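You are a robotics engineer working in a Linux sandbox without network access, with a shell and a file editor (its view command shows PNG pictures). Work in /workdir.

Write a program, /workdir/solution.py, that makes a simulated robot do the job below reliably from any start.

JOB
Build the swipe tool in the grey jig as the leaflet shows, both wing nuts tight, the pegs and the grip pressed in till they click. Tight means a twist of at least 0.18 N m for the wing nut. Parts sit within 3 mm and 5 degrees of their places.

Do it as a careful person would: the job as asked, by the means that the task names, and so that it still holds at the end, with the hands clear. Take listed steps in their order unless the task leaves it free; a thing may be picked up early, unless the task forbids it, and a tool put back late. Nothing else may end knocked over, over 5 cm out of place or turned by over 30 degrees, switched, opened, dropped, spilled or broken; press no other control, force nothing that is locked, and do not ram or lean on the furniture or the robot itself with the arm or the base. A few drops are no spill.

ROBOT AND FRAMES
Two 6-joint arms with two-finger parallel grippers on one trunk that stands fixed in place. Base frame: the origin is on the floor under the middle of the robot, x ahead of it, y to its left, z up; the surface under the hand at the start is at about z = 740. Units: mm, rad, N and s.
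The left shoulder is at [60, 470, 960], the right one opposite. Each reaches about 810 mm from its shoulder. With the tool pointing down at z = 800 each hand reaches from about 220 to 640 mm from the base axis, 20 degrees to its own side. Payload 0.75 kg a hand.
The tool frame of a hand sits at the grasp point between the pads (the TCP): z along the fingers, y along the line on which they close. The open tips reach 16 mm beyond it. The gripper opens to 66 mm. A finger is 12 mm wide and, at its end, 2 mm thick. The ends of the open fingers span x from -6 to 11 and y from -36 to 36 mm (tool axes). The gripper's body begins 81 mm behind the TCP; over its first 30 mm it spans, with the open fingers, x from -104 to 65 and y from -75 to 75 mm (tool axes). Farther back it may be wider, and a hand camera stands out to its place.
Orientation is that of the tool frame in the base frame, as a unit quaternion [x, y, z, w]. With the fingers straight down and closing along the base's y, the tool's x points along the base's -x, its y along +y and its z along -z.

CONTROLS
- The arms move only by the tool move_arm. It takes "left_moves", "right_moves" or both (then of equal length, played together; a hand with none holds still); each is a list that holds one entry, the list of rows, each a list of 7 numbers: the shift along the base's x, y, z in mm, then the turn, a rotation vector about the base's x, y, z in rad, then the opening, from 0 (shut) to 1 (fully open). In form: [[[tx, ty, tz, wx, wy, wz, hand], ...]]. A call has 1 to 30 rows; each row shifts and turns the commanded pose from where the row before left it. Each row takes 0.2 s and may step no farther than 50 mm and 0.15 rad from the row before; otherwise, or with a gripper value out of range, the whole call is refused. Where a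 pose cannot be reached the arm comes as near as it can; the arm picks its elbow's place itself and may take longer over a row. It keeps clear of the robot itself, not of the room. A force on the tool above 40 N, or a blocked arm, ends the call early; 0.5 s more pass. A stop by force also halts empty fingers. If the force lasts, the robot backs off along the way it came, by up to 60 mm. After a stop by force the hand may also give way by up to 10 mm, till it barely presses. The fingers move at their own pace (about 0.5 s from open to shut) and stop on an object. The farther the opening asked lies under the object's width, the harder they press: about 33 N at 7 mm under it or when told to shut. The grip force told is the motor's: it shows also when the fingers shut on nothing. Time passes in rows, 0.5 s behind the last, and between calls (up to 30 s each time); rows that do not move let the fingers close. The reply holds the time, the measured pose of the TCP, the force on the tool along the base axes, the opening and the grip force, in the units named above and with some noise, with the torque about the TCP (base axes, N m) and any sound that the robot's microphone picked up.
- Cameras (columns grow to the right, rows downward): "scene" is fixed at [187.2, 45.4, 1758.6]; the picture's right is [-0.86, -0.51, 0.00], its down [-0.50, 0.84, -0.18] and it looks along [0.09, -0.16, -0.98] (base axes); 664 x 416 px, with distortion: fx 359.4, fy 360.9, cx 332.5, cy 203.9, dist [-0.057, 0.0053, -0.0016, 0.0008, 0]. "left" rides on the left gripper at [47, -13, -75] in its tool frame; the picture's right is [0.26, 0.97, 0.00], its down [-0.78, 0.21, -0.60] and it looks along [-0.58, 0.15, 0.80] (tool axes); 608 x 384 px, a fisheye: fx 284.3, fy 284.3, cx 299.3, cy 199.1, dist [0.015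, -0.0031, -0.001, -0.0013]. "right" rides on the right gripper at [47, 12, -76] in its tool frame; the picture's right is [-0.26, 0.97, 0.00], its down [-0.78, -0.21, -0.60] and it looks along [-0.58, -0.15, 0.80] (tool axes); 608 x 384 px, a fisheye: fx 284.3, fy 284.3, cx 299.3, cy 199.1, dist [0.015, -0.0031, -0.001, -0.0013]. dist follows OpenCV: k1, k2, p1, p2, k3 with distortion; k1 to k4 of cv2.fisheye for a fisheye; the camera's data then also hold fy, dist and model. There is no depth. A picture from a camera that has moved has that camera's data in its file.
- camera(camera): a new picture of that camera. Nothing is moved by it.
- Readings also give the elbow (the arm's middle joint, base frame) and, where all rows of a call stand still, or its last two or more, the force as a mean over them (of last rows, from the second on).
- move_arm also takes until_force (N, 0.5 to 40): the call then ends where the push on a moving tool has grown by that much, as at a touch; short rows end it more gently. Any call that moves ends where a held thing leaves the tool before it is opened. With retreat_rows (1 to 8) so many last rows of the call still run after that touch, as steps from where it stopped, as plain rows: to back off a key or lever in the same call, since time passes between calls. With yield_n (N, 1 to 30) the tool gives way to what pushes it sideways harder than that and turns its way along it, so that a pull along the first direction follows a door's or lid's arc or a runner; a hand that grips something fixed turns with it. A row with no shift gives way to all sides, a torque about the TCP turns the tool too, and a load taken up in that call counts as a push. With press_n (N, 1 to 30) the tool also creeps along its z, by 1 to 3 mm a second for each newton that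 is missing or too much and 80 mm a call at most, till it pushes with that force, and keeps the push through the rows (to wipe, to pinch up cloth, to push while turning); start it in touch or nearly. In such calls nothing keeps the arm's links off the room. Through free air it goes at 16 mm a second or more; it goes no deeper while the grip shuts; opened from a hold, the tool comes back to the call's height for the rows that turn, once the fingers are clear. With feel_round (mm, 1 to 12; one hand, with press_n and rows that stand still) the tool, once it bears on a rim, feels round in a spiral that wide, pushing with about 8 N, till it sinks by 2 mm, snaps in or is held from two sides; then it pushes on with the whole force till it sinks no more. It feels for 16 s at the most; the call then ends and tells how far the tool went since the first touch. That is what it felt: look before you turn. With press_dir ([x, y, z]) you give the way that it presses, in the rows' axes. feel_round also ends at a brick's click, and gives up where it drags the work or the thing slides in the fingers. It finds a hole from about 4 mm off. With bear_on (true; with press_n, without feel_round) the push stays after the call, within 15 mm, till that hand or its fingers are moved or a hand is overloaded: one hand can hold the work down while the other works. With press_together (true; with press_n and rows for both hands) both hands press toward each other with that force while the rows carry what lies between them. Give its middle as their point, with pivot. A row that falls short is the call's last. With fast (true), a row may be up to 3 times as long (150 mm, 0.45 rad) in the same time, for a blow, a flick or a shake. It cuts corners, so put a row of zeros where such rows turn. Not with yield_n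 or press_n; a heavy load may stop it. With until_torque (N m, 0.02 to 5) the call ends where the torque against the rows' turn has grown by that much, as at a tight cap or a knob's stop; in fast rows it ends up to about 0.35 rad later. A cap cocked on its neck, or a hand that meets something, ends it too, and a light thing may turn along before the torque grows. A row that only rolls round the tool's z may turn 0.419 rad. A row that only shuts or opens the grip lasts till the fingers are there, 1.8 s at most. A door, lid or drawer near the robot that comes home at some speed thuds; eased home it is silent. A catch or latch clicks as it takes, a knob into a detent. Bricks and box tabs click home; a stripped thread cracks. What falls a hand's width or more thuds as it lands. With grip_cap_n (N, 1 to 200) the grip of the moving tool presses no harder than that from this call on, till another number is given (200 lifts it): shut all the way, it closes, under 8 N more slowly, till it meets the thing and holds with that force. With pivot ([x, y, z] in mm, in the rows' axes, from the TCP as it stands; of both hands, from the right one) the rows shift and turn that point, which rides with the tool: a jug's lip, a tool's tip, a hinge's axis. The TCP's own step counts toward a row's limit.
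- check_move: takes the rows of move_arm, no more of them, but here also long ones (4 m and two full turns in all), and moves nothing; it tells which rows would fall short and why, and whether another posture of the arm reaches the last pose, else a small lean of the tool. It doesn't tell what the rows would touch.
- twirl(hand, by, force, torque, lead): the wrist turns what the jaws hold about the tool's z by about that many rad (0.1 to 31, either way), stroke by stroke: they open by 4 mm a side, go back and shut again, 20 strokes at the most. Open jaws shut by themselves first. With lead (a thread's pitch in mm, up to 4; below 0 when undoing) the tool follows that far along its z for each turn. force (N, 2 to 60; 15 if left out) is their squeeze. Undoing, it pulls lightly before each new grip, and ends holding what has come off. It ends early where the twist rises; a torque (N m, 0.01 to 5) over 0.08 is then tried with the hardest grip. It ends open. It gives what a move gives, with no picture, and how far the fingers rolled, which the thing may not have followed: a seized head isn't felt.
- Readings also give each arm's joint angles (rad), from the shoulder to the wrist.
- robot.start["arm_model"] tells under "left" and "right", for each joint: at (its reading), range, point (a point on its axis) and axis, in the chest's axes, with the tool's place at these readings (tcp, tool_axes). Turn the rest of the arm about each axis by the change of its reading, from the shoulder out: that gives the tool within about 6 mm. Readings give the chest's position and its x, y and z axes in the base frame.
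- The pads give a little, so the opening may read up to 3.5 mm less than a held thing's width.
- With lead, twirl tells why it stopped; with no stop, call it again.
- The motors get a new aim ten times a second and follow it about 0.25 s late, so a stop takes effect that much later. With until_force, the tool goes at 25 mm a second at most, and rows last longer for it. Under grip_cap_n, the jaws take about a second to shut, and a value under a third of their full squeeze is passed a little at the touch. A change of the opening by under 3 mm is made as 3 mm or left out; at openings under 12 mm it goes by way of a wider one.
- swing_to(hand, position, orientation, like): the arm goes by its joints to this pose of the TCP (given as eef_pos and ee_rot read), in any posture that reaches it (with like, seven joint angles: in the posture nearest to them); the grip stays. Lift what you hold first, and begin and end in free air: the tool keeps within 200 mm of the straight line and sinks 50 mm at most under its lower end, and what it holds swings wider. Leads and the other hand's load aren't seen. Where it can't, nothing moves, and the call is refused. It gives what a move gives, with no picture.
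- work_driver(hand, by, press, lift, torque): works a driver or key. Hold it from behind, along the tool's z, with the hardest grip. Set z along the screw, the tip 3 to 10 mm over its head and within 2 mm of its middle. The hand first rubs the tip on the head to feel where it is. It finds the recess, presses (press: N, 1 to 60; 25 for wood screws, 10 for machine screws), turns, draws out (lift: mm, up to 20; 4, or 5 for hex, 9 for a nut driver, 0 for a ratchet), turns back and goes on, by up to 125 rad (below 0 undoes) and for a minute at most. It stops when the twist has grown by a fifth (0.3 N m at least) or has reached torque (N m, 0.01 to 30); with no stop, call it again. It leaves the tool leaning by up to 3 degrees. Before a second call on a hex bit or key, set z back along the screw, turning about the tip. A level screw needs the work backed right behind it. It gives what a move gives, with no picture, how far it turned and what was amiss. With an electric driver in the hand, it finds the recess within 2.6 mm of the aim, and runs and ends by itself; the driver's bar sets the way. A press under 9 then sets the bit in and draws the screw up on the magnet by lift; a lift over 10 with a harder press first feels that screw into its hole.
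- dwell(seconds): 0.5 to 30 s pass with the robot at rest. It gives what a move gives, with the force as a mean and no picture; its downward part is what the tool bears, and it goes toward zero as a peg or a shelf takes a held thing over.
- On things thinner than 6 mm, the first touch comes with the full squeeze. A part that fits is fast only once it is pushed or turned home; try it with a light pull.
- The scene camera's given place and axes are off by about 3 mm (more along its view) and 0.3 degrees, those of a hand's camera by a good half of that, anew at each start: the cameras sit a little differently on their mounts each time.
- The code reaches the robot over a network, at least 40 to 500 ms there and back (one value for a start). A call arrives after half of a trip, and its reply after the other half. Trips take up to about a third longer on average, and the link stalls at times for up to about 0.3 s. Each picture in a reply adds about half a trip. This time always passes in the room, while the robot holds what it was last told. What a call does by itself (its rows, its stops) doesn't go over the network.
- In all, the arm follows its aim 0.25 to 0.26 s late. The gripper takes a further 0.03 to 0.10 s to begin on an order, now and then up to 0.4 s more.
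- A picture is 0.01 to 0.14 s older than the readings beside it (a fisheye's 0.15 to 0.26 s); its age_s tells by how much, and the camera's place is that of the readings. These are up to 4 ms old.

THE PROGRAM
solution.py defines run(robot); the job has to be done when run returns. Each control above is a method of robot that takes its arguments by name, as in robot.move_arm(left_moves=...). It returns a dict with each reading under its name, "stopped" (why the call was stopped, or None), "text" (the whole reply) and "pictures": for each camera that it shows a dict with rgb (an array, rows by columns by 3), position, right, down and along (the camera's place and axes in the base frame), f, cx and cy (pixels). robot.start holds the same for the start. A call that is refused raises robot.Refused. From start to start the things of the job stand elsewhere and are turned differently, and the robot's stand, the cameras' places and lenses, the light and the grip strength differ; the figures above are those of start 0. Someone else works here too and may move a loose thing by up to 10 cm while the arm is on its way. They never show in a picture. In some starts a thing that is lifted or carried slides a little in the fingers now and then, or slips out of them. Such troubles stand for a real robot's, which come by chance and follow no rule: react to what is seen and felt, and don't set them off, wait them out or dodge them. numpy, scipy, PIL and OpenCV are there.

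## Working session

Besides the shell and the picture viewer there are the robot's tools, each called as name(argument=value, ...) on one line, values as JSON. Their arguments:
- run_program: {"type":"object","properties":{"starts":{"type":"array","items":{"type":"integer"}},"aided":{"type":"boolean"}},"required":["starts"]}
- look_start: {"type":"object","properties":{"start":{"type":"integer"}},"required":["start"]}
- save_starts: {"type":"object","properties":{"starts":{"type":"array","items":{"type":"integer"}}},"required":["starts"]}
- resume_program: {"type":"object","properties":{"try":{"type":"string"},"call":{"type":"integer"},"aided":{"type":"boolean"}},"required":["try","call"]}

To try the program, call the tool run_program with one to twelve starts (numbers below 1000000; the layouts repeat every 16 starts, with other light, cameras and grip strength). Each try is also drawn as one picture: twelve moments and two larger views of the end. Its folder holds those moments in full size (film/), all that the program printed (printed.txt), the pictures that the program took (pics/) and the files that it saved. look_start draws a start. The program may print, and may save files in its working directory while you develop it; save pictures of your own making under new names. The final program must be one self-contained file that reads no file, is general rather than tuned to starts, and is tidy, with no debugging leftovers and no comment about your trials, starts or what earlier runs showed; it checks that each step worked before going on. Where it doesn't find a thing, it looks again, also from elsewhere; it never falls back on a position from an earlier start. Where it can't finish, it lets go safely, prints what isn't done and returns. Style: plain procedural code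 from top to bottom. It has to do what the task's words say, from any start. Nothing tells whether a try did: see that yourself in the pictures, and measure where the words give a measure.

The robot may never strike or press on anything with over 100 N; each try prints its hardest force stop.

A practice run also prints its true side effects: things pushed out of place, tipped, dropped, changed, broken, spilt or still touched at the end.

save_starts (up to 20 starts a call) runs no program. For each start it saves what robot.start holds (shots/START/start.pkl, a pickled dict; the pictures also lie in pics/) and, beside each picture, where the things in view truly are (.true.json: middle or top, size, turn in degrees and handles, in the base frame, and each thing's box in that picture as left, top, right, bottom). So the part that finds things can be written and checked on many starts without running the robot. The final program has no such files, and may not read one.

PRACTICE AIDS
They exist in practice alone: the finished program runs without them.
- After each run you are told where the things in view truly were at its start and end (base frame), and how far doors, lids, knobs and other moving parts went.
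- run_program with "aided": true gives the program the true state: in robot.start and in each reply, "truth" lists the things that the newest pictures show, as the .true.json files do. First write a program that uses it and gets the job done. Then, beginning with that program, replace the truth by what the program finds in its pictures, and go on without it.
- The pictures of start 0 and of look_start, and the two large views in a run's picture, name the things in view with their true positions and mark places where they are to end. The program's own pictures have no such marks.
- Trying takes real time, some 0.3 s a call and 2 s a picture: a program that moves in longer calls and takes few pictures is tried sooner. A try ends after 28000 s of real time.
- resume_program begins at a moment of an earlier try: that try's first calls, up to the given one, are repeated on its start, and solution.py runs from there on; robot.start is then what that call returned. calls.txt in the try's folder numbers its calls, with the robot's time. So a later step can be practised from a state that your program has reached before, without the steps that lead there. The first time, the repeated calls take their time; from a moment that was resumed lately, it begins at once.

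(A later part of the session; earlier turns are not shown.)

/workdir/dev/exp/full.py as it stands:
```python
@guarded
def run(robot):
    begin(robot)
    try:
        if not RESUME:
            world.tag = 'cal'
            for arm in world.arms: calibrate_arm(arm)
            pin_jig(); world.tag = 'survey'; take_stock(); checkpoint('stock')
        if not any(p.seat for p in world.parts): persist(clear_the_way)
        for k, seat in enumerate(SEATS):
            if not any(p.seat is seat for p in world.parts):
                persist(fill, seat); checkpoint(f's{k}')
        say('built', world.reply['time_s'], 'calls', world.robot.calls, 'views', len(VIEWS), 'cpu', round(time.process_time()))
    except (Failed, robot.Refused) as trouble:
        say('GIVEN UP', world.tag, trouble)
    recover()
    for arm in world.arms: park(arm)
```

```bash
cd /workdir/runs; cat 027_start0/debug.txt | cut -c1-200 | head -130
```

```text
#93 v43 locate sheet l [-67 297 1] n 3 match 0.37 merit 8.2 moved [0 -0 -0] tilt 1 true[-1 -0 -0] tilt 0
#99 v46 locate rubber strip l [-65 236 0] n 3 match 0.38 merit 8.1 moved [-0 0 0] tilt 0 true[-1 -0 -1] tilt 0
#105 v49 locate clamp bar l [-63 183 2] n 3 match 0.34 merit 8.5 moved [0 0 -1] tilt 1 true[-0 -0 1] tilt 0
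#112 v52 locate grip r [-108 -320 0] n 3 match 0.28 merit 5.6 moved [5 -15 -11] tilt 2 true[-0 -1 1] tilt 0
#118 v55 locate wing nut r [-169 -232 -13] n 3 match 0.19 merit 3.8 moved [0 -0 -0] tilt 86 true[-0 -0 -0] tilt 90
#124 v58 locate wing nut r [-117 -218 -0] n 3 match 0.19 merit 3.6 moved [0 0 0] tilt 91 true[-0 -0 0] tilt 90
#130 v61 locate peg r [-15 -122 -10] n 3 match 0.28 merit 4.4 moved [-1 -0 0] tilt 111 true[-1 0 -0] tilt 110
#136 v64 locate peg r [-137 -122 -9] n 3 match 0.29 merit 4.7 moved [-0 0 -1] tilt 111 true[-1 -0 0] tilt 111
== checkpoint stock call 136 t=366.8 cpu=80
#143 v67 locate sheet l [-67 296 0] n 3 match 0.38 merit 8.1 moved [-0 -0 0] tilt 1 true[-0 -0 -1] tilt 0
#143 v67 == sheet [-67 296 1] loose  
#143 v67 plan l cost 1.5  lean 35>35 at [16 -0 1] final
#147 v68   hover share 0.91 match 0.33 [-0.5 0.2 -0.3 -0.9 -0.5 0.1] true[0 -0 -0] tilt 0
   at grasp [-0.44 -0.76  1.54  0.12  0.14 -0.17]
   width 55.5 of 56.0
#152 v69   hand 0.86 0.32 3.9 [-0.1 -0.2 -0.2 -0.2 -0.1 0.4] (4.1) cal true[0 -0 -0] tilt 0
#156 v70   hand 0.91 0.33 4.1 [0.2 -0.2 0.1 -0.4 -0.9 0.1] (4.4) cal true[-0 -0 0] tilt 1
#158 v71   hand 0.92 0.34 4.2 [0.2 -0.2 0.2 -0.1 -0.7 0.4] (4.3) cal true[-1 -1 -0] tilt 0
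#166 v71   over (0, 0) err 0.6 [0.4 -0.3 27.4] tilt 0.1 yaw 0.1 F [4 -4 4] true[-1 0 -0] tilt 0
#169 v72   hand 0.90 0.33 3.6 [0.1 -0.2 0.3 -0.0 -0.6 0.4] (3.9) cal true[-0 -0 0] tilt 0
#169 v72   over down err 0.0 [-0.4 0.4 16.8] tilt 0.1 yaw 0.0 F [1 0 4] true[-0 -0 0] tilt 0
#170 v72   over release err 0.0 [-0.4 0.9 7.5] tilt 0.1 yaw 0.0 F [-3 3 3] true[-1 0 -1] tilt 0
#179 v75 locate sheet r [16 1 9] n 3 match 0.29 merit 5.9 moved [-0 -0 -7] tilt 19 true[-1 0 -0] tilt 19
#179 v75 == sheet [16 1 1] engaged h 5.5 
== checkpoint s0 call 179 t=467.7 cpu=84
#186 v78 locate rubber strip l [-65 236 1] n 3 match 0.36 merit 7.5 moved [0 0 -0] tilt 1 true[-1 -0 -1] tilt 0
#186 v78 == rubber strip [-64 236 1] loose  
#186 v78 plan l cost 1.0  lean 30>30 at [-0 -1 1] final
#191 v79   hover share 0.93 match 0.40 [-0.2 -0.2 0.2 -0.3 -0.1 0.1] true[-1 -0 -1] tilt 0
   at grasp [-0.48  0.73  0.31  0.02 -0.14  0.07]
   width 19.2 of 20.0
#198 v80   hand 0.91 0.39 4.4 [0.2 -0.1 -0.1 -0.1 0.2 0.0] (4.4)  true[-1 0 0] tilt 1
#200 v81   hand 0.91 0.35 4.0 [0.2 -0.1 -0.2 -0.0 0.2 0.0] (4.2)  true[-1 0 -1] tilt 2
#204 v82   hand 0.80 0.35 3.9 [0.3 -0.1 -0.0 0.1 0.2 0.1] (4.0) cal true[-1 -0 -1] tilt 1
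#205 v82   over (0, 0) err 0.4 [0.1 0.0 25.3] tilt 0.1 yaw 0.3 F [5 -5 3] true[-0 -0 -1] tilt 1
#208 v83   hand 0.87 0.34 3.4 [0.6 -0.2 -0.0 -0.1 0.0 -0.1] (3.5) cal true[-1 0 -0] tilt 1
#208 v83   over down err 0.0 [-0.0 -0.6 18.0] tilt 0.3 yaw 0.4 F [2 -1 3] true[-1 0 -0] tilt 1
#209 v83   over release err 0.0 [-0.2 -0.7 9.7] tilt 0.1 yaw 0.5 F [4 -3 4] true[-1 0 -1] tilt 1
#219 v86 locate rubber strip r [-0 -1 11] n 3 match 0.35 merit 5.3 moved [-1 1 -8] tilt 2 true[-0 -0 -1] tilt 0
#219 v86 == rubber strip [-1 -0 4] engaged h 2.2 
== checkpoint s1 call 219 t=550.3 cpu=88
#227 v89 locate clamp bar l [-62 183 1] n 3 match 0.37 merit 8.9 moved [0 -0 0] tilt 0 true[-0 -0 1] tilt 0
#227 v89 == clamp bar [-62 183 1] loose  
#227 v89 plan l cost 1.0  lean 30>30 at [-0 1 1] final
#231 v90   hover share 0.83 match 0.39 [-0.1 0.2 0.1 -0.2 0.4 -0.3] true[-0 -0 1] tilt 0
   at grasp [-0.65  0.91  0.56  0.09  0.07  0.16]
   width 21.0 of 22.0
#236 v91   hand 0.82 0.35 3.9 [-0.3 0.0 0.2 -0.2 -0.1 0.2] (4.3) cal true[-0 -0 1] tilt 1
#240 v92   hand 0.91 0.34 4.4 [-0.4 0.2 0.5 0.4 -0.7 0.3] (4.4) cal true[0 -0 1] tilt 0
#244 v93   hand 0.87 0.29 3.3 [-0.3 0.3 0.5 -0.1 -0.6 -0.1] (4.1) cal true[-0 0 1] tilt 1
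#248 v93   over (0, 0) err 0.3 [0.3 -0.0 26.5] tilt 0.1 yaw 0.2 F [6 -7 2] true[-0 1 1] tilt 1
#251 v94   hand 0.89 0.30 3.4 [-0.3 0.2 0.5 -0.1 -1.0 0.2] (3.8) cal true[-0 1 1] tilt 2
#251 v94   over down err 0.0 [1.5 -1.0 23.9] tilt 0.5 yaw 0.0 F [1 -0 5] true[-0 1 1] tilt 2
#254 v95   hand 0.87 0.30 3.4 [-0.3 0.2 0.4 -0.0 -1.1 0.1] (4.1) cal true[0 -0 1] tilt 1
#257 v96   hand 0.86 0.32 3.6 [-0.2 0.2 0.4 -0.1 -1.0 0.0] (4.3) cal true[0 1 1] tilt 1
#265 v96   over (0.9, 0) err 0.4 [-0.8 -0.8 25.6] tilt 0.0 yaw 0.1 F [5 -7 2] true[-0 0 0] tilt 1
#268 v97   hand 0.81 0.29 3.8 [-0.3 0.2 0.3 0.0 -1.4 0.2] (4.1) cal true[-0 1 1] tilt 1
#268 v97   over down err 0.0 [-0.5 -1.0 20.9] tilt 0.3 yaw -0.0 F [3 -4 4] true[-0 1 1] tilt 1
#269 v97   over release err 0.0 [-0.6 -0.9 11.5] tilt 0.3 yaw 0.0 F [2 -2 4] true[-0 1 1] tilt 1
#278 v100 locate clamp bar r [-1 -1 14] n 3 match 0.25 merit 5.5 moved [0 1 -7] tilt 2 true[-0 -0 0] tilt 0
#278 v100 == clamp bar [-0 0 8] engaged h 4.7 
== checkpoint s2 call 278 t=669.9 cpu=93
#284 v103 locate wing nut r [-117 -217 -0] n 3 match 0.19 merit 3.5 moved [-0 0 -0] tilt 90 true[-0 -0 1] tilt 90
#284 v103 == first wing nut [-117 -217 -1] loose  
#284 v103 plan r cost 3.4  lean 30>60 at [0 0 13] final
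#288 v104   hover share 0.65 match 0.28 [0.5 0.3 -0.2 -0.5 -0.1 -0.0] true[-1 -0 1] tilt 90
   at grasp [-1.43 -1.57  0.95 -0.34  0.32  0.3 ]
Trying again: the right arm was stopped: stopped in row 1 (right hand): the held thing left the tool; the commanded pose is now the measured one.
#300 v107 locate wing nut r [-116 -217 -1] n 3 match 0.04 merit 0.9 moved [-5 -10 1] tilt 60 true[1 -11 2] tilt 0
#324 v119 locate wing nut r [-120 -237 1] n 3 match 0.27 merit 5.1 moved [-0 0 -0] tilt 2 true[-0 -0 1] tilt 0
#324 v119 == first wing nut [-120 -237 1] loose  
#324 v119 plan r cost 0.3  lean 3>5 at [0 0 13] final
#328 v120   hover share 0.56 match 0.19 [-0.0 -0.2 0.1 0.0 0.1 0.3] true[-0 -0 1] tilt 0
   at grasp [-0.68 -0.22  0.41  0.27  0.03  0.16]
   width 30.8 of 32
#334 v121   hand 0.61 0.23 2.5 [-0.1 -0.0 -0.0 0.1 0.8 -0.1] (2.7)  true[-1 -0 0] tilt 0
#336 v122   hand 0.79 0.24 2.6 [-0.2 -0.1 -0.0 0.2 0.5 -0.0] (2.5) cal true[-0 -0 -0] tilt 1
#340 v123   hand 0.75 0.26 2.8 [-0.1 -0.1 -0.1 0.3 1.2 -0.1] (2.8) cal true[-1 0 -1] tilt 1
#343 v123   over (0, 0) err 0.3 [0.1 0.0 25.8] tilt 0.3 yaw -79.9 F [-1 1 4] true[-1 -0 0] tilt 1
#346 v124   hand 0.73 0.23 2.5 [-0.8 -0.1 -0.3 0.2 -2.2 0.1] (2.3) cal true[-1 -0 -0] tilt 3
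#346 v124   over down err 0.0 [0.1 -0.5 18.5] tilt 3.3 yaw -80.2 F [2 0 5] true[-1 -0 -0] tilt 3
#347 v124   over release err 0.0 [0.2 -0.5 17.1] tilt 3.3 yaw -80.2 F [1 1 5] true[-0 -0 -0] tilt 0
#356 v127 locate wing nut r [0 -36 26] n 3 match 0.23 merit 4.2 moved [-0 0 -0] tilt 0 true[-0 -0 0] tilt 0
#356 v127 == first wing nut [0 -36 26] engaged h 16.6 
#380 v127   stroke r lean 10 roll 0 lead 105 span 330/330 w 11.8>11.8 off 1.5 z -1.5..-0.2 tq -10 -10 -8 6 5 2 4 1 10 9 12 8 1 1 9 -9 2
      nut match 0.24 z 14.2 turned 287+48 cal true[0 -0 2] tilt 0
#405 v128   stroke r lean 10 roll 0 lead 80 span 330/330 w 12.2>11.8 off 1.4 z -1.3..-0.2 tq -8 -2 -4 4 5 -0 0 5 4 10 9 6 15 -5 -4 0 -6
      nut match 0.23 z 13.0 turned 312+5 cal true[-0 -0 2] tilt 0
#431 v129   stroke r lean 10 roll 0 lead 37 span 330/330 w 11.8>11.8 off 1.5 z -2.3..-1.0 tq -10 3 -1 6 4 4 -2 4 3 9 10 5 6 2 -3 -4 -1
      nut match 0.23 z 11.6 turned 355+5 cal true[0 1 2] tilt 0
#457 v130   stroke r lean 10 roll 0 lead 37 span 330/330 w 11.8>11.8 off 2.0 z -3.1..-1.9 tq -7 -7 -3 5 3 5 1 4 7 5 -4 12 11 1 -3 -1 -5
      nut match 0.25 z 10.8 turned 355+5 cal true[0 -0 2] tilt 0
#484 v131   stroke r lean 10 roll 0 lead 37 span 330/330 w 11.8>11.8 off 1.4 z -2.5..-1.1 tq -12 -7 -4 6 5 1 -1 -1 3 14 8 10 9 13 10 -4 -0
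      nut match 0.23 z 9.9 turned 355+4 cal true[-0 1 2] tilt 0
#511 v132   stroke r lean 10 roll 0 lead 36 span 330/330 w 11.8>11.8 off 1.0 z -1.8..-0.9 tq -5 -7 -4 1 -3 -2 3 1 9 0 15 11 13 -2 -0 -0 -3
      nut match 0.22 z 9.0 turned 356+6 cal true[0 0 2] tilt 0
#523 v133   stroke r lean 10 roll 0 lead 38 span 60/330 w 11.8>12.0 off 0.6 z -0.6..-0.5 tq -7 6 45
      nut match 0.24 z 9.2 turned 84-2 cal true[-0 -1 2] tilt 0
#535 v134   stroke r lean 0 roll 0 lead 60 span 16/85 w 12.0>12.5 off 0.8 z -0.4..-0.3 tq 30 45
      nut match 0.24 z 9.5 turned 18-9 cal true[-1 0 1] tilt 0
== checkpoint s3 call 538 t=1159.2 cpu=120
#545 v138 locate wing nut r [-168 -232 -14] n 3 match 0.20 merit 3.9 moved [-0 0 0] tilt 85 true[0 -0 -0] tilt 90
#545 v138 == second wing nut [-168 -232 -14] loose  
#545 v138 plan r cost 2.3  lean 25>60 at [0 0 13] final
#551 v139   hover share 0.53 match 0.23 [-0.5 -0.2 -0.1 0.4 -0.1 0.6] true[0 -0 -0] tilt 90
   at grasp [ 2.03  0.54 27.06  0.13 -0.17 -0.52]
   width 0.0 of 32
Trying again: the fingers have not got the wing nut properly.
#567 v142 locate wing nut r [-169 -232 -14] n 3 match 0.20 merit 3.9 moved [1 0 1] tilt 90 true[-0 -0 -1] tilt 90
#567 v142 == second wing nut [-168 -232 -13] loose  
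#567 v142 plan r cost 3.7  lean 35>55 at [0 0 13] final
#573 v143   hover share 0.57 match 0.26 [-0.5 -0.0 -0.1 0.3 -0.2 -0.2] true[0 -0 -0] tilt 90
   at grasp [ 3.15  4.16 73.45 -0.31  0.29  0.56]
   width 0.0 of 32
Trying again: the fingers have not got the wing nut properly.
#589 v146 locate wing nut r [-169 -232 -14] n 3 match 0.20 merit 4.0 moved [1 0 1] tilt 94 true[-0 -1 -1] tilt 90
#589 v146 == second wing nut [-168 -232 -13] loose  
#589 v146 plan r cost 6.3  lean 6>0 at [0 0 13] stage [-70 -62 -2]
#594 v147   hover share 0.59 match 0.14 [-0.7 0.0 -0.1 -0.1 0.1 -0.0] true[0 -1 -1] tilt 90
Trying again: the right arm was stopped: stopped in row 20 (right hand): the force on the tool passed its limit at 40 N (the readings are from after the stop); the commanded pose is now the measured o
#608 v150 locate wing nut r [-169 -232 -13] n 3 match 0.22 merit 4.3 moved [1 -0 -2] tilt 90 true[-0 -1 0] tilt 90
#608 v150 == second wing nut [-168 -232 -14] loose  
#608 v150 plan r cost 4.7 loose lean 0>0 at [2 -0 9] stage [-71 -60 -2]
#613 v151   hover share 0.55 match 0.17 [-0.4 -0.1 -0.1 0.2 -0.2 1.2] true[-0 -0 1] tilt 90
   at grasp [-0.55  0.29  0.76 -0.42 -0.03 -0.25]
   width 10.8 of 19.9
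   put [15.73 -9.03  0.97 -0.22 -0.06 -0.45]
#632 v154 locate wing nut r [-55 -69 -1] n 3 match 0.19 merit 3.8 moved [4 -2 -1] tilt 93 true[-0 0 -0] tilt 90
#632 v154 == second wing nut [-51 -71 -3] loose  
#632 v154 plan r cost 8.8 loose lean 0>0 at [2 -1 9] stage [-71 -60 -2]
```

```bash
cd /workdir/runs; cat 027_start3/debug.txt | cut -c1-200 | sed -n '/checkpoint s2/,$p' | head -50
```

```text
== checkpoint s2 call 281 t=731.5 cpu=92
#288 v102 locate wing nut r [-173 -211 -14] n 3 match 0.25 merit 4.9 moved [0 0 -0] tilt 89 true[-1 -0 0] tilt 90
#288 v102 == first wing nut [-173 -211 -14] loose  
#288 v102 plan r cost 1.9  lean 39>50 at [0 0 13] final
#293 v103   hover share 0.66 match 0.28 [-0.0 0.3 -0.2 -0.6 -0.4 -1.1] true[-1 -1 0] tilt 90
   at grasp [ 21.64 -42.36  45.54   5.24   7.19 -29.34]
   width 0.0 of 32
Trying again: the fingers have not got the wing nut properly.
#309 v106 locate wing nut r [-173 -211 -14] n 3 match 0.24 merit 3.8 moved [0 -0 -1] tilt 93 true[-1 -1 1] tilt 90
#309 v106 == first wing nut [-173 -211 -15] loose  
#309 v106 plan r cost 5.4  lean 3>5 at [0 0 13] stage [-70 -62 -2]
#314 v107   hover share 0.66 match 0.22 [-0.1 -0.2 0.0 0.0 0.1 0.1] true[-1 -0 1] tilt 90
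Trying again: the right arm was stopped: stopped in row 12 (right hand): the force on the tool passed its limit at 45 N (the readings are from after the stop); the commanded pose is now the measured o
#328 v110 locate wing nut r [-173 -211 -15] n 3 match 0.22 merit 4.3 moved [-0 -0 1] tilt 90 true[-1 -0 0] tilt 90
#328 v110 == first wing nut [-173 -211 -14] loose  
#328 v110 plan r cost 2.0  lean 35>55 at [0 0 13] final
#333 v111   hover share 0.60 match 0.29 [0.1 0.3 -0.1 -0.4 0.1 -1.4] true[-1 -1 0] tilt 90
   at grasp [ 13.63 -20.5   49.53   4.61   3.97 -16.25]
   width 0.0 of 32
Trying again: the fingers have not got the wing nut properly.
#349 v114 locate wing nut r [-173 -211 -14] n 3 match 0.24 merit 4.5 moved [0 -1 2] tilt 93 true[-1 0 -2] tilt 90
#349 v114 == first wing nut [-173 -212 -12] loose  
#349 v114 plan r cost 2.2  lean 44>50 at [0 0 13] final
#354 v115   hover share 0.69 match 0.29 [0.1 0.5 -0.0 0.0 0.2 -0.5] true[-1 -0 -2] tilt 90
   at grasp [ 15.13 -17.08  75.11   8.49   2.47 -14.48]
   width 0.0 of 32
Trying again: the fingers have not got the wing nut properly.
#370 v118 locate wing nut r [-173 -211 -12] n 3 match 0.24 merit 4.5 moved [0 -0 -0] tilt 100 true[-1 -0 -2] tilt 90
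#370 v118 == first wing nut [-173 -211 -12] loose  
#370 v118 plan r cost 1.8  lean 45>55 at [0 0 13] final
#375 v119   hover share 0.59 match 0.22 [0.1 0.0 -0.0 -0.0 0.1 0.2] true[-1 -0 -1] tilt 90
   at grasp [ 14.34 -13.44  78.38   8.36   4.5  -15.1 ]
   width 0.0 of 32
Trying again: the fingers have not got the wing nut properly.
#391 v122 locate wing nut r [-173 -211 -13] n 3 match 0.19 merit 3.0 moved [-1 0 1] tilt 82 true[-0 -0 -2] tilt 90
#391 v122 == first wing nut [-174 -211 -12] loose  
#391 v122 plan r cost 1.1  lean 37>45 at [0 0 13] final
#397 v123   hover share 0.78 match 0.20 [-0.1 -0.2 -0.1 0.0 -0.0 -0.2] true[0 0 -2] tilt 90
   at grasp [-169.33 -151.27  165.37    4.37   31.55  -51.81]
   width 0.0 of 32
```

```bash
cd /workdir/dev && wc -l src/*.py dbg.py exp/common.py exp/full.py build.py && cat src/00_head.py src/10_math.py src/20_arm.py
```

```text
   26 src/00_head.py
   79 src/10_math.py
  209 src/20_arm.py
  172 src/30_cam.py
   28 src/35_shapes.py
   58 src/36_parts.py
   29 src/37_hand.py
  109 src/40_calib.py
   77 src/42_search.py
   70 src/45_find.py
  102 src/50_move.py
   68 src/55_survey.py
   99 src/60_grasp.py
   32 src/61_seats.py
  108 src/62_stock.py
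   62 src/64_locate.py
   94 src/65_plan.py
  102 src/70_carry.py
   57 src/75_insert.py
  106 src/80_nut.py
   76 src/90_main.py
   95 dbg.py
   43 exp/common.py
   17 exp/full.py
   20 build.py
 1938 total
"""Builds the swipe tool in its jig: sheet, rubber strip, clamp bar, wing nuts, pegs, grip.

The jig serves as a calibration target: every hand-camera picture of it refines the arms' joint
offsets, so that all poses here are true poses in the base frame (mm, rad). Parts are located by
fitting their edges to the pictures.
"""
import cv2
import numpy as np
from scipy.spatial import ConvexHull
from scipy.spatial.transform import Rotation

X, Y, Z = np.eye(3)
DOWN = np.diag([-1.0, 1.0, -1.0])
TABLE = 740.0


class Record:
    def __init__(self, **fields):
        vars(self).update(fields)


class Failed(Exception):
    """A step did not work."""


world = Record(dice=np.random.default_rng(0))
# ---------------------------------------------------------------- poses

def rot(vector):
    return cv2.Rodrigues(np.asarray(vector, float))[0]


def turn(axis, degrees):
    return rot(np.asarray(axis, float) * np.radians(degrees))


def pose(rotation=np.eye(3), position=(0, 0, 0)):
    T = np.eye(4)
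    T[:3, :3], T[:3, 3] = rotation, position
    return T


def shift(x, y, z):
    return pose(position=(x, y, z))


def raised(T, height):
    return shift(0, 0, height) @ T


def spin(axis, degrees):
    return pose(turn(axis, degrees))


def inv(T):
    return pose(T[:3, :3].T, -T[:3, :3].T @ T[:3, 3])


def apply(T, points):
    return np.asarray(points, float) @ T[:3, :3].T + T[:3, 3]


def unit(v):
    return v / (np.sqrt(np.einsum("...i,...i", v, v))[..., None] + 1e-12)


def gap(A, B):
    """Shift and rotation vector that lead from pose B to pose A."""
    return np.r_[A[:3, 3] - B[:3, 3], Rotation.from_matrix(A[:3, :3] @ B[:3, :3].T).as_rotvec()]


def small(twist):
    """Pose of a shift and rotation vector, or a stack of such."""
    T = np.zeros(twist.shape[:-1] + (4, 4))
    T[..., :3, :3] = Rotation.from_rotvec(twist[..., 3:].reshape(-1, 3)).as_matrix().reshape(T[..., :3, :3].shape)
    T[..., :3, 3], T[..., 3, 3] = twist[..., :3], 1
    return T


def blend(A, B, share):
    d = gap(B, A) * share
    return pose(rot(d[3:]) @ A[:3, :3], A[:3, 3] + d[:3])


def adjoint(T):
    """Carries a twist from the frame T to the frame that T is given in."""
    R = T[:3, :3]
    return np.block([[R, np.cross(T[:3, 3], R.T).T], [np.zeros((3, 3)), R]])


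def facing(heading, lean=0.0, roll=0.0):
    """Tool pointing down, its tip leaning towards the heading (camera side low), all in degrees."""
    return turn(Z, heading) @ turn(Y, -lean) @ turn(X, roll) @ DOWN


def bearing(v):
    return np.degrees(np.arctan2(v[1], v[0]))


def angle(a, b):
    return np.degrees(np.arccos(np.clip(unit(a) @ unit(b), -1, 1)))


def wrap(degrees, period=360):
    return (degrees + period / 2) % period - period / 2
# ---------------------------------------------------------------- arms

JOINT_AXES = (2, 1, 1, 2, 1, 2)
JOINT_LOW = np.array([-2.8, -1.3, 0.34, -2.85, 0.22, -2.9])
JOINT_HIGH = np.array([2.8, 1.4, 2.6, 2.85, 2.1, 2.9])
JOINT_NOISE = np.array([1.8, 1.8, 3, 6, 4, 7]) * 1e-3
BACK_OFF = np.array([8, 26, 20, 22, 18, 22]) * 1e-3
BIAS_LIMIT = np.array([8, 8, 10, 0.04, 0.04, 0.04])
JOINT_STIFFNESS = np.array([200, 280, 260, 90, 90, 10]) * 1e3
FULL_OPEN = 66.0
FINGERTIP, PAD = np.array([3.5, 0, 14.5]), np.array([3.5, 0, 11.5])


def chain(arm, angles):
    """Nominal tool pose, and the twist of each joint, for the given joint angles."""
    R, point, twists = np.eye(3), arm.shoulder, np.zeros((6, 6))
    for i, length in enumerate((0, arm.upper, arm.fore, 0, 0, arm.hand)):
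        a = R[:, JOINT_AXES[i]]
        twists[:, i] = (point[1] * a[2] - point[2] * a[1], point[2] * a[0] - point[0] * a[2],
                        point[0] * a[1] - point[1] * a[0], *a)
        R = rot(a * angles[i]) @ R
        point = point + length * R[:, 2]
    return pose(R, point), twists


def nominal_pose(arm, angles):
    return chain(arm, angles)[0]


def nominal_angles(arm, T):
    """Elbow-up joint angles for one nominal tool pose or a stack of them."""
    d = T[..., :3, 3] - arm.hand * T[..., :3, 2] - arm.shoulder
    a0, out = np.arctan2(d[..., 1], d[..., 0]), np.hypot(d[..., 0], d[..., 1])
    cosine = (out ** 2 + d[..., 2] ** 2 - arm.upper ** 2 - arm.fore ** 2) / (2 * arm.upper * arm.fore)
    a2 = np.arccos(np.clip(cosine, -1, 1))
    a1 = np.arctan2(out, d[..., 2]) - np.arctan2(arm.fore * np.sin(a2), arm.upper + arm.fore * np.cos(a2))
    c0, s0, c, s = np.cos(a0), np.sin(a0), np.cos(a1 + a2), np.sin(a1 + a2)
    back = np.stack([c0 * c, s0 * c, -s, -s0, c0, 0 * c, c0 * s, s0 * s, c], -1)
    M = back.reshape(a0.shape + (3, 3)) @ T[..., :3, :3]
    return np.stack([a0, a1, a2, np.arctan2(M[..., 1, 2], M[..., 0, 2]),
                     np.arccos(np.clip(M[..., 2, 2], -1, 1)), np.arctan2(M[..., 2, 1], -M[..., 2, 0])], -1)


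def footing(arm):
    """How the whole arm truly stands, against its nominal place."""
    return shift(*arm.shoulder) @ small(world.state[arm.states[18:]]) @ shift(*-arm.shoulder)


def tool_at(arm, angles):
    return footing(arm) @ nominal_pose(arm, angles)


def angles_for(arm, T):
    return nominal_angles(arm, inv(footing(arm)) @ T)


def slack(arm, angles):
    """Distance of true joint angles from the nearest limit; negative where a pose is out of reach."""
    angles = angles - world.state[arm.states[:6]]
    return (np.minimum(angles - JOINT_LOW, JOINT_HIGH - angles) * (1, 2, 1, 1, 1, 1)).min(-1)


def reach(arm, tools):
    return slack(arm, angles_for(arm, tools))


def read_pose(name, reply):
    return pose(Rotation.from_quat(reply[name + "_ee_rot"]).as_matrix(), reply[name + "_eef_pos"])


def make_arm(name, index, start):
    model = start["arm_model"][name]
    chest = pose(np.array(start["chest axes"]).T, start["chest position"])
    shoulder, elbow, wrist, tcp = apply(chest, model["point"] + [model["tcp"]])[[1, 3, 5, 7]]
    arm = Record(name=name, shoulder=shoulder, upper=np.linalg.norm(elbow - shoulder),
                 fore=np.linalg.norm(wrist - elbow), hand=np.linalg.norm(tcp - wrist),
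                 side=np.sign(shoulder[1]), states=24 * index + np.arange(24), held=None, parked=False,
                 oriented=False)
    reading = pose(Rotation.from_matrix(chest[:3, :3] @ np.transpose(model["tool_axes"])).as_matrix(), tcp)
    arm.mount = inv(reading) @ camera_pose(start["pictures"][name])
    arm.reading = arm.aim = arm.last_look = nominal_angles(arm, reading)
    arm.width = arm.opening = FULL_OPEN
    arm.way, arm.bias, arm.landings = np.zeros(6), np.zeros(6), 0
    arm.droop = np.array([0, -0.018, 0, 0, 0, 0])
    arm.play = np.array([2.7, 11, 8.3, 2.5, 4.5, 2]) * 1e-3
    arm.doubt = np.tile(np.diag([0.005, 0.0012]) ** 2, (6, 1, 1))
    arm.command = nominal_pose(arm, arm.reading + arm.droop)
    return arm


def offsets(arm, reading):
    """True minus read joint angles; the local part fades away from where it was last seen."""
    state = world.state[arm.states]
    return state[:6] + state[12:18] * np.exp(-np.linalg.norm(reading - arm.last_look) / LOCAL_RANGE)


def true_angles(arm):
    return arm.reading + offsets(arm, arm.reading)


def tool(arm):
    return tool_at(arm, true_angles(arm))


def note(reply):
    for arm in world.arms:
        arm.reading = nominal_angles(arm, read_pose(arm.name, reply))
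        arm.width = reply[arm.name + "_width"]
    world.reply = reply


def send(arm, commands, **options):
    """Plays commanded poses, one to a row, at the arm's present opening; returns the replies' text."""
    rows = []
    for T in commands:
        step = gap(T, arm.command)
        parts = int(np.ceil(max(np.linalg.norm(step[:3]) / 48, np.linalg.norm(step[3:]) / 0.14, 1)))
        step = np.r_[(step[:3] / parts).round(1), (step[3:] / parts).round(4)]
        rows += [[*map(float, step), float(np.clip(arm.opening / FULL_OPEN, 0, 1))]] * parts
        arm.command = pose(rot(parts * step[3:]) @ arm.command[:3, :3], arm.command[:3, 3] + parts * step[:3])
    heard = ""
    for first in range(0, len(rows), 30):
        reply = world.robot.move_arm(**{arm.name + "_moves": [rows[first:first + 30]]}, **options)
        note(reply)
        heard += reply["text"]
        trace(arm, rows[first:first + 30], reply)  # DBG
        if reply["stopped"]:
            arm.aim, arm.way = arm.reading, np.zeros(6)
            arm.command = nominal_pose(arm, arm.reading + arm.droop)
            arm.doubt[:, 0, 0] += 0.01 ** 2
            raise Failed(f"the {arm.name} arm was stopped: {reply['stopped']}")
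    return heard


def learn_play(arm, before):
    """Each joint trails its command by droop + way * play; both are tracked from the readings."""
    lag, travel = arm.aim + arm.droop + arm.way * arm.play - arm.reading, arm.reading - before
    arm.doubt += np.linalg.norm(travel) * np.diag([0.003, 0.0003]) ** 2
    for j in np.flatnonzero((travel * arm.way > 0.015) & (abs(arm.aim - arm.reading) < 0.04)):
        h = np.array([1, arm.way[j]])
        miss = lag[j] - h @ (arm.droop[j], arm.play[j])
        gain = arm.doubt[j] @ h / (h @ arm.doubt[j] @ h + JOINT_NOISE[j] ** 2)
        arm.droop[j] += gain[0] * miss
        arm.play[j] = np.clip(arm.play[j] + gain[1] * miss, 0.001, 0.03)
        arm.doubt[j] -= np.outer(gain, h @ arm.doubt[j])


def drive(arm, path, learn=True):
    """Follows true joint angles, leading each joint by its play in the way that it turns."""
    before, commands = arm.reading, []
    arm.aim, arm.way = arm.reading, np.zeros(6)
    for angles in path:
        step = angles - offsets(arm, angles - world.state[arm.states[:6]]) - arm.aim
        step[abs(step) < 3e-4] = 0
        arm.aim, arm.way = arm.aim + step, np.where(step == 0, arm.way, np.sign(step))
        commands.append(nominal_pose(arm, arm.aim + arm.droop + arm.way * arm.play))
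    send(arm, commands + commands[-1:])
    if learn:
        learn_play(arm, before)


def line(arm, A, B, step=25.0):
    """Joint angles along the straight way between two tool poses."""
    d = gap(B, A)
    rows = int(np.ceil(max(np.linalg.norm(d[:3]), 250 * np.linalg.norm(d[3:]), 1e-3) / step))
    return angles_for(arm, np.array([blend(A, B, (k + 1) / rows) for k in range(rows)]))


def sweep(a, b):
    """Joint angles along the straight way between two postures."""
    rows = int(np.ceil(max((abs(b - a) * [600, 600, 500, 250, 300, 250]).max(), 1) / 28))
    return a + np.outer(np.arange(1, rows + 1) / rows, b - a)


def jacobian(arm, point):
    """Shift of a point and turn of the tool per joint angle."""
    twists = adjoint(footing(arm)) @ chain(arm, true_angles(arm))[1]
    return np.vstack([twists[:3] + np.cross(twists[3:].T, point).T, twists[3:]])


def land(arm, T, point=PAD, tolerance=0.5, tries=8):
    """Comes down to T along one short way, so that the joints' play repeats and can be aimed off."""
    back = angles_for(arm, raised(T, 14)) - angles_for(arm, T)
    back = np.where(back < 0, -1, 1) * np.maximum(abs(back), BACK_OFF)
    target = T @ shift(*point)
    for attempt in range(tries):
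        aim = pose(rot(arm.bias[3:]) @ T[:3, :3], target[:3, 3] + arm.bias[:3]) @ shift(*-point)
        drive(arm, angles_for(arm, aim) + np.outer((1, 1, 0.45, 0), back), learn=False)
        miss = gap(target, tool(arm) @ shift(*point))
        arm.bias = np.clip(arm.bias + miss / (1.15 + 0.6 * min(arm.landings, 3)), -BIAS_LIMIT, BIAS_LIMIT)
        arm.landings += 1
        error = np.linalg.norm(miss * (1, 1, 0.3, 15, 15, 25))
        if error < tolerance * (1 + 0.08 * attempt):
            break
    return error


def sink(arm, depth, step=6.0, up=Z):
    """Lowers the command straight down from a landing."""
    rows = int(abs(depth) / step) + 1
    send(arm, [shift(*-up * depth * min(k / rows, 1)) @ arm.command for k in range(1, rows + 2)])


def set_fingers(arm, opening, force=200, rows=3):
    opening = min(opening, FULL_OPEN)
    if opening != arm.opening:
        arm.opening = opening
        send(arm, [arm.command] * rows, grip_cap_n=force)
    return arm.width
```

```bash
cd /workdir/dev && cat src/50_move.py src/60_grasp.py src/61_seats.py
```

```text
# ---------------------------------------------------------------- getting about without collisions

TABLE_TOP = make_shape([box((-2000, 2000), (-2000, 2000), (TABLE - 500, TABLE))])


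def where(part):
    return tool(part.holder) @ part.in_hand if part.holder else part.pose


def middle(part):
    return apply(where(part), part.kind.middle)


def fixtures():
    jig = [(JIG, jig_pose()), (PADDLE, paddle_pose())] if world.jig_found else []
    return jig + [(thing.shape, thing.pose) for thing in world.furniture]


def obstacles(but=None):
    parts = [(part.shape, part.pose) for part in world.parts if not part.holder and part is not but]
    return [(TABLE_TOP, np.eye(4))] + fixtures() + parts


def distance(points, things):
    """Distance of each point from the nearest box of the things, up to 40 mm."""
    flat = np.ascontiguousarray(points.reshape(-1, 3).T, np.float32)
    result = np.full(flat.shape[1], 40.0)
    for shape, T in things:
        local = np.float32(T[:3, :3].T) @ (flat - np.float32(T[:3, 3:]))
        for centre, half in np.float32(shape.boxes)[..., None]:
            beyond = abs(local - centre) - half
            near = np.flatnonzero(beyond.max(0) < 40)
            beyond = beyond[:, near]
            result[near] = np.minimum(result[near], np.linalg.norm(beyond.clip(0), axis=0) + beyond.max(0).clip(None, 0))
    return result.reshape(points.shape[:-1])


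def clearance(tools, opening, things, load=np.zeros((0, 3))):
    """Room to spare round the hand, and the points of its load, at each of the tool poses."""
    points = np.vstack([FINGER_POINTS, FINGER_POINTS * (1, -1, 1), BODY_POINTS, load])
    side = np.r_[np.repeat([0.5, -0.5], len(FINGER_POINTS)), np.zeros(len(BODY_POINTS) + len(load))]
    need = 0.05 * (FINGERTIP[2] - points[:, 2]) * (np.arange(len(points)) < len(points) - len(load))
    points = points + (np.reshape(opening, (-1, 1)) * side)[..., None] * Y
    return (distance(points @ tools[:, :3, :3].swapaxes(1, 2) + tools[:, None, :3, 3], things) - need).min(1)


def ease(arm, tools, opening, things):
    """How comfortably the arm takes each tool pose, and gets there from above; below zero it cannot."""
    result = 40 * np.minimum(reach(arm, tools), reach(arm, raised(tools, 30)) + 0.05)
    result[(result < 0) | (tools[:, 2, 2] > -0.5)] = -np.inf
    reached, opening = result > 0, np.broadcast_to(opening, result.shape)
    for chunk in np.array_split(np.flatnonzero(reached), 1 + reached.sum() // 1000) if reached.any() else ():
        result[chunk] = np.minimum(result[chunk], 2 * clearance(tools[chunk], opening[chunk], things))
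    return result


def load_points(arm):
    return apply(arm.held.in_hand, arm.held.shape.edges[::4, :3]) if arm.held else np.zeros((0, 3))


def find_way(arm, T):
    """Joint angles that swing the arm to the tool pose T, raised and drawn in as far as is needed."""
    start, goal, things, best = true_angles(arm), angles_for(arm, T), obstacles(), (-10, None)
    for lift, pull in ((0, 0), (0.06, 0), (0.14, 0), (0.14, 0.3), (0.28, 0), (0.28, 0.4), (0.4, 0.8), (0.1, 0.8)):
        detour = np.array([0, -lift - 0.6 * pull, pull, 0, 0, 0])
        stops = [start, start + detour, goal + detour, goal] if lift else [start, goal]
        path = np.vstack([sweep(a, b) for a, b in zip(stops, stops[1:])])
        room = clearance(np.array([tool_at(arm, a) for a in [start, *path]]), arm.width, things, load_points(arm))
        spare = room.min() - min(14, room[0] - 0.5, room[-1] - 0.5)
        if len(room) > 8:
            spare = min(spare, room[3:-3].min() - 14)
        if spare > best[0]:
            best = spare, path
        if spare >= 0:
            break
    return best[1]


def travel(arm, T, aside=False):
    """Brings the tool to T, with the other arm out of the way."""
    for other in world.arms:
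        if other is not arm and not other.parked and not aside:
            park(other)
    path = find_way(arm, T)
    if path is None:
        raise Failed(f"the {arm.name} arm finds no free way")
    arm.bias, arm.landings, arm.parked = np.zeros(6), 0, aside
    drive(arm, path)


def gaze(arm, point, R, distance):
    """Tool pose of orientation R whose camera has the point in the free part of its picture."""
    lens = lens_in_hand(arm)
    return pose(R, point - R @ apply(lens, distance * unit(np.array([0, -0.3, 1]))))


def park(arm):
    travel(arm, pose(facing(0), (330, arm.side * 450, 980)), aside=True)


def outward(arm, point):
    return bearing(point - arm.shoulder)
# ---------------------------------------------------------------- ways to hold each kind of part

def grasp_at(point, heading, lean, depth=3.0):
    """Tool pose, in a part's frame, that has the point between the pads, so deep behind their tips."""
    R = facing(heading, lean)
    return pose(R, point - R @ (FINGERTIP - depth * Z))


def reaching(point, heading, lean, below):
    """Such a grasp whose lowest corner reaches so far below the point."""
    return grasp_at(point, heading, lean, (below - 5 * abs(np.sin(np.radians(lean)))) / np.cos(np.radians(lean)))


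def make_grasps(rows):
    """Rows of tool pose, width between the pads, and cost."""
    poses, widths, costs = map(np.array, zip(*rows))
    return Record(poses=poses, widths=widths, costs=costs)


def strip_grasps(shape, heft):
    """By the long edges; off the middle the weight twists the grip, and on a flat top little edge is left."""
    (x, _, z), (half, _, _) = shape.boxes[0]
    return make_grasps((reaching((x, y, z), heading, lean, z + under), 2 * half + 1.8,
                        heft * abs(y) + (under < 0) * 8 / z + abs(lean) / 100)
                       for y in (0, -12, 12, -26, 26, -38, 38) for heading in (90, -90) for lean in range(-45, 56, 5)
                       for under in (4.5, -0.4))


def all_round(point, width, cost, heading=0, depth=3.0):
    """Grasps that close along one line, from every side round it."""
    return [(grasp_at(point, heading + half, lean, depth), width, cost)
            for half in (0, 180) for lean in range(-180, 180, 5)]


def make_kind(name, shape, stands_out, levels, rests, lies=(), twins=(np.eye(4),), grasps=None, force=200):
    """Stands_out: a measure that is high on it in pictures. Levels: heights at which its outline is sought.
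    Rests: how it lies on a flat top; lies: how else it may be found. Twins: turns that leave it looking the same."""
    points = np.vstack(shape.solids)
    seen = shape.edges[:, :3]
    middle = (seen.min(0) + seen.max(0)) / 2
    levers = np.sqrt((np.cross((seen - middle)[:, None], np.eye(3)) ** 2).sum(2).mean(0))
    return Record(name=name, shape=shape, stands_out=stands_out, levels=levels, grasps=grasps, force=force, points=points,
                  middle=middle, levers=levers, long=np.ptp(seen, axis=0).max() > 60, along=np.eye(3)[levers.argmin()],
                  rests=[shift(*-apply(T, middle)[:2], -apply(T, points)[:, 2].min()) @ T for T in rests],
                  lies=np.array([*rests, *lies]) @ shift(*-middle),
                  twins=shift(*middle) @ np.array(twins) @ shift(*-middle))


def plain(kind, T):
    """The twin of a pose that is most like the kind's resting poses."""
    twins = T @ kind.twins
    return twins[np.argmax(2 * twins[:, 2, 2] - twins[:, 2, 0])]


def spins(step, axis=Z):
    return np.array([spin(axis, degrees) for degrees in range(0, 360, step)])


def tinted(hue, tolerance, reach, darkest=0.2, brightest=3):
    """A measure of how much of a colour lies round each point of a picture."""
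    def measure(colours):
        level = colours.mean(-1)
        off = np.linalg.norm(colours / (3 * level[..., None] + 1e-6) - np.divide(hue, sum(hue)), axis=-1)
        return blur(np.float32(np.exp(-0.5 * (off / tolerance) ** 2) * (level > darkest) * (level < brightest)), reach)
    return measure


def relief(colours):
    """Brightness of small uncoloured spots against their surroundings."""
    light = (100 * np.log(colours.mean(-1).clip(0.08, 2)) + 180).clip(0, 255).astype(np.uint8)
    return (np.float32(light) - cv2.medianBlur(light, 25)).clip(-25, 25) * tinted((1, 1, 1), 0.06, 0.3)(colours)


def glinting(colours):
    return blur(abs(relief(colours)), 4.5)


def light_in_shade(colours):
    return blur(relief(colours).clip(0), 3) * blur(-relief(colours).clip(None, 0), 6)


UPRIGHT, LYING = np.eye(4), spin(Y, 90)
LEAFLET_KIND = make_kind("leaflet", LEAFLET, tinted((1, 1, 1), 0.05, 10), [7], [spin(Y, 36)])
LEAFLET_KIND.lies = np.array([shift(0, 0, -7) @ spin(Y, 36)])
BLOCK_KIND = make_kind("parts block", BLOCK, tinted((1, 0.8, 0.55), 0.05, 25), [14], [UPRIGHT])
SHEET_KIND = make_kind("sheet", SHEET, tinted((1, 0.33, 0.6), 0.1, 8), [7, 21], [UPRIGHT], [], spins(180, X),
                       strip_grasps(SHEET, 0.08), 10)
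RUBBER_KIND = make_kind("rubber strip", RUBBER, tinted((1, 1, 1), 0.06, 4, 0, 0.36), [7, 21], [UPRIGHT], [], spins(180, X),
                        strip_grasps(RUBBER, 0.05), 15)
BAR_KIND = make_kind("clamp bar", BAR, tinted((1, 1, 1), 0.07, 4, 0.36), [7, 28], [UPRIGHT], [], spins(180, X),
                     strip_grasps(BAR, 0.25))
NUT_KIND = make_kind("wing nut", NUT, glinting, [7, 14, 21, 28], [LYING, UPRIGHT], [spin(Y, 65), spin(Y, 115)], spins(180),
                     make_grasps(all_round((0, 0, 13), 32, 0)), 20)
PEG_KIND = make_kind("peg", PEG, light_in_shade, [7, 14, 21, 28], [LYING], [spin(Y, 70), spin(Y, 110), spin(Y, 180)], spins(2),
                     make_grasps(all_round((0, 0, 14), 14, 0)))
GRIP_KIND = make_kind("grip", GRIP, tinted((0.33, 1, 1), 0.09, 6, 0.15), [14, 28], [UPRIGHT],
                      [spin(X, tip) for tip in (-35, 35, -90, 90, 180)], spins(180), make_grasps(
    (reaching((x, 0, 7), heading, lean, below), 26, abs(x) / 10 + abs(lean) / 50 + (6 - below) / 3)
    for x in (0, -15, 15, -30, 30) for heading in (0, 180) for lean in range(-40, 51, 10) for below in (5, 2)))
# ---------------------------------------------------------------- the leaflet's steps

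def make_seat(name, kind, place, entry, release, turns, joints=((0, 0, 0),), snaps=False):
    """Place: in the paddle's frame. Entry, release: heights at which the part first touches, and is let go.
    Turns: ways round that it may go in. Joints: points of the part that have to match the paddle."""
    return Record(name=name, kind=kind, place=shift(*place), entry=entry, release=release, joints=joints, snaps=snaps,
                  goals=shift(*place[:2], release) @ turns)


HOLES = ((0, -STUD, 0), (0, STUD, 0))
SEATS = [make_seat("sheet", SHEET_KIND, (0, 0, 0), STUD_TOP, 8, np.array([spin(Y, -tip) for tip in (0, 3, 6)]), (*HOLES, (30, 0, 0))),
         make_seat("rubber strip", RUBBER_KIND, (0, 0, 2), STUD_TOP, 10, spins(180), HOLES),
         make_seat("clamp bar", BAR_KIND, (0, 0, 5), STUD_TOP, 13, spins(180), HOLES),
         make_seat("first wing nut", NUT_KIND, (0, -STUD, 11), STUD_TOP, 18, spins(10)),
         make_seat("second wing nut", NUT_KIND, (0, STUD, 11), STUD_TOP, 18, spins(10)),
         make_seat("first peg", PEG_KIND, (0, -PEG_HOLE, 0), 7.6, 2, spins(10), snaps=True),
         make_seat("second peg", PEG_KIND, (0, PEG_HOLE, 0), 7.6, 2, spins(10), snaps=True),
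         make_seat("grip", GRIP_KIND, (np.mean(GRIP_HOLES), 0, 0), 8, 2, spins(180), ((-32, 0, 0), (32, 0, 0)), True)]


def joints(part, seat):
    return apply(inv(paddle_pose()) @ where(part), seat.joints)


def height(part, seat):
    return joints(part, seat)[:, 2].max()


def engaged(part, seat):
    """Whether the part is on its studs or in its holes, if not yet home."""
    off = np.linalg.norm((joints(part, seat)[:, None] - apply(seat.place, seat.joints))[..., :2], axis=-1)
    return off.min(1).max() < 3 and height(part, seat) < seat.release + 3.5 and where(part)[2, 2] > 0.9
```

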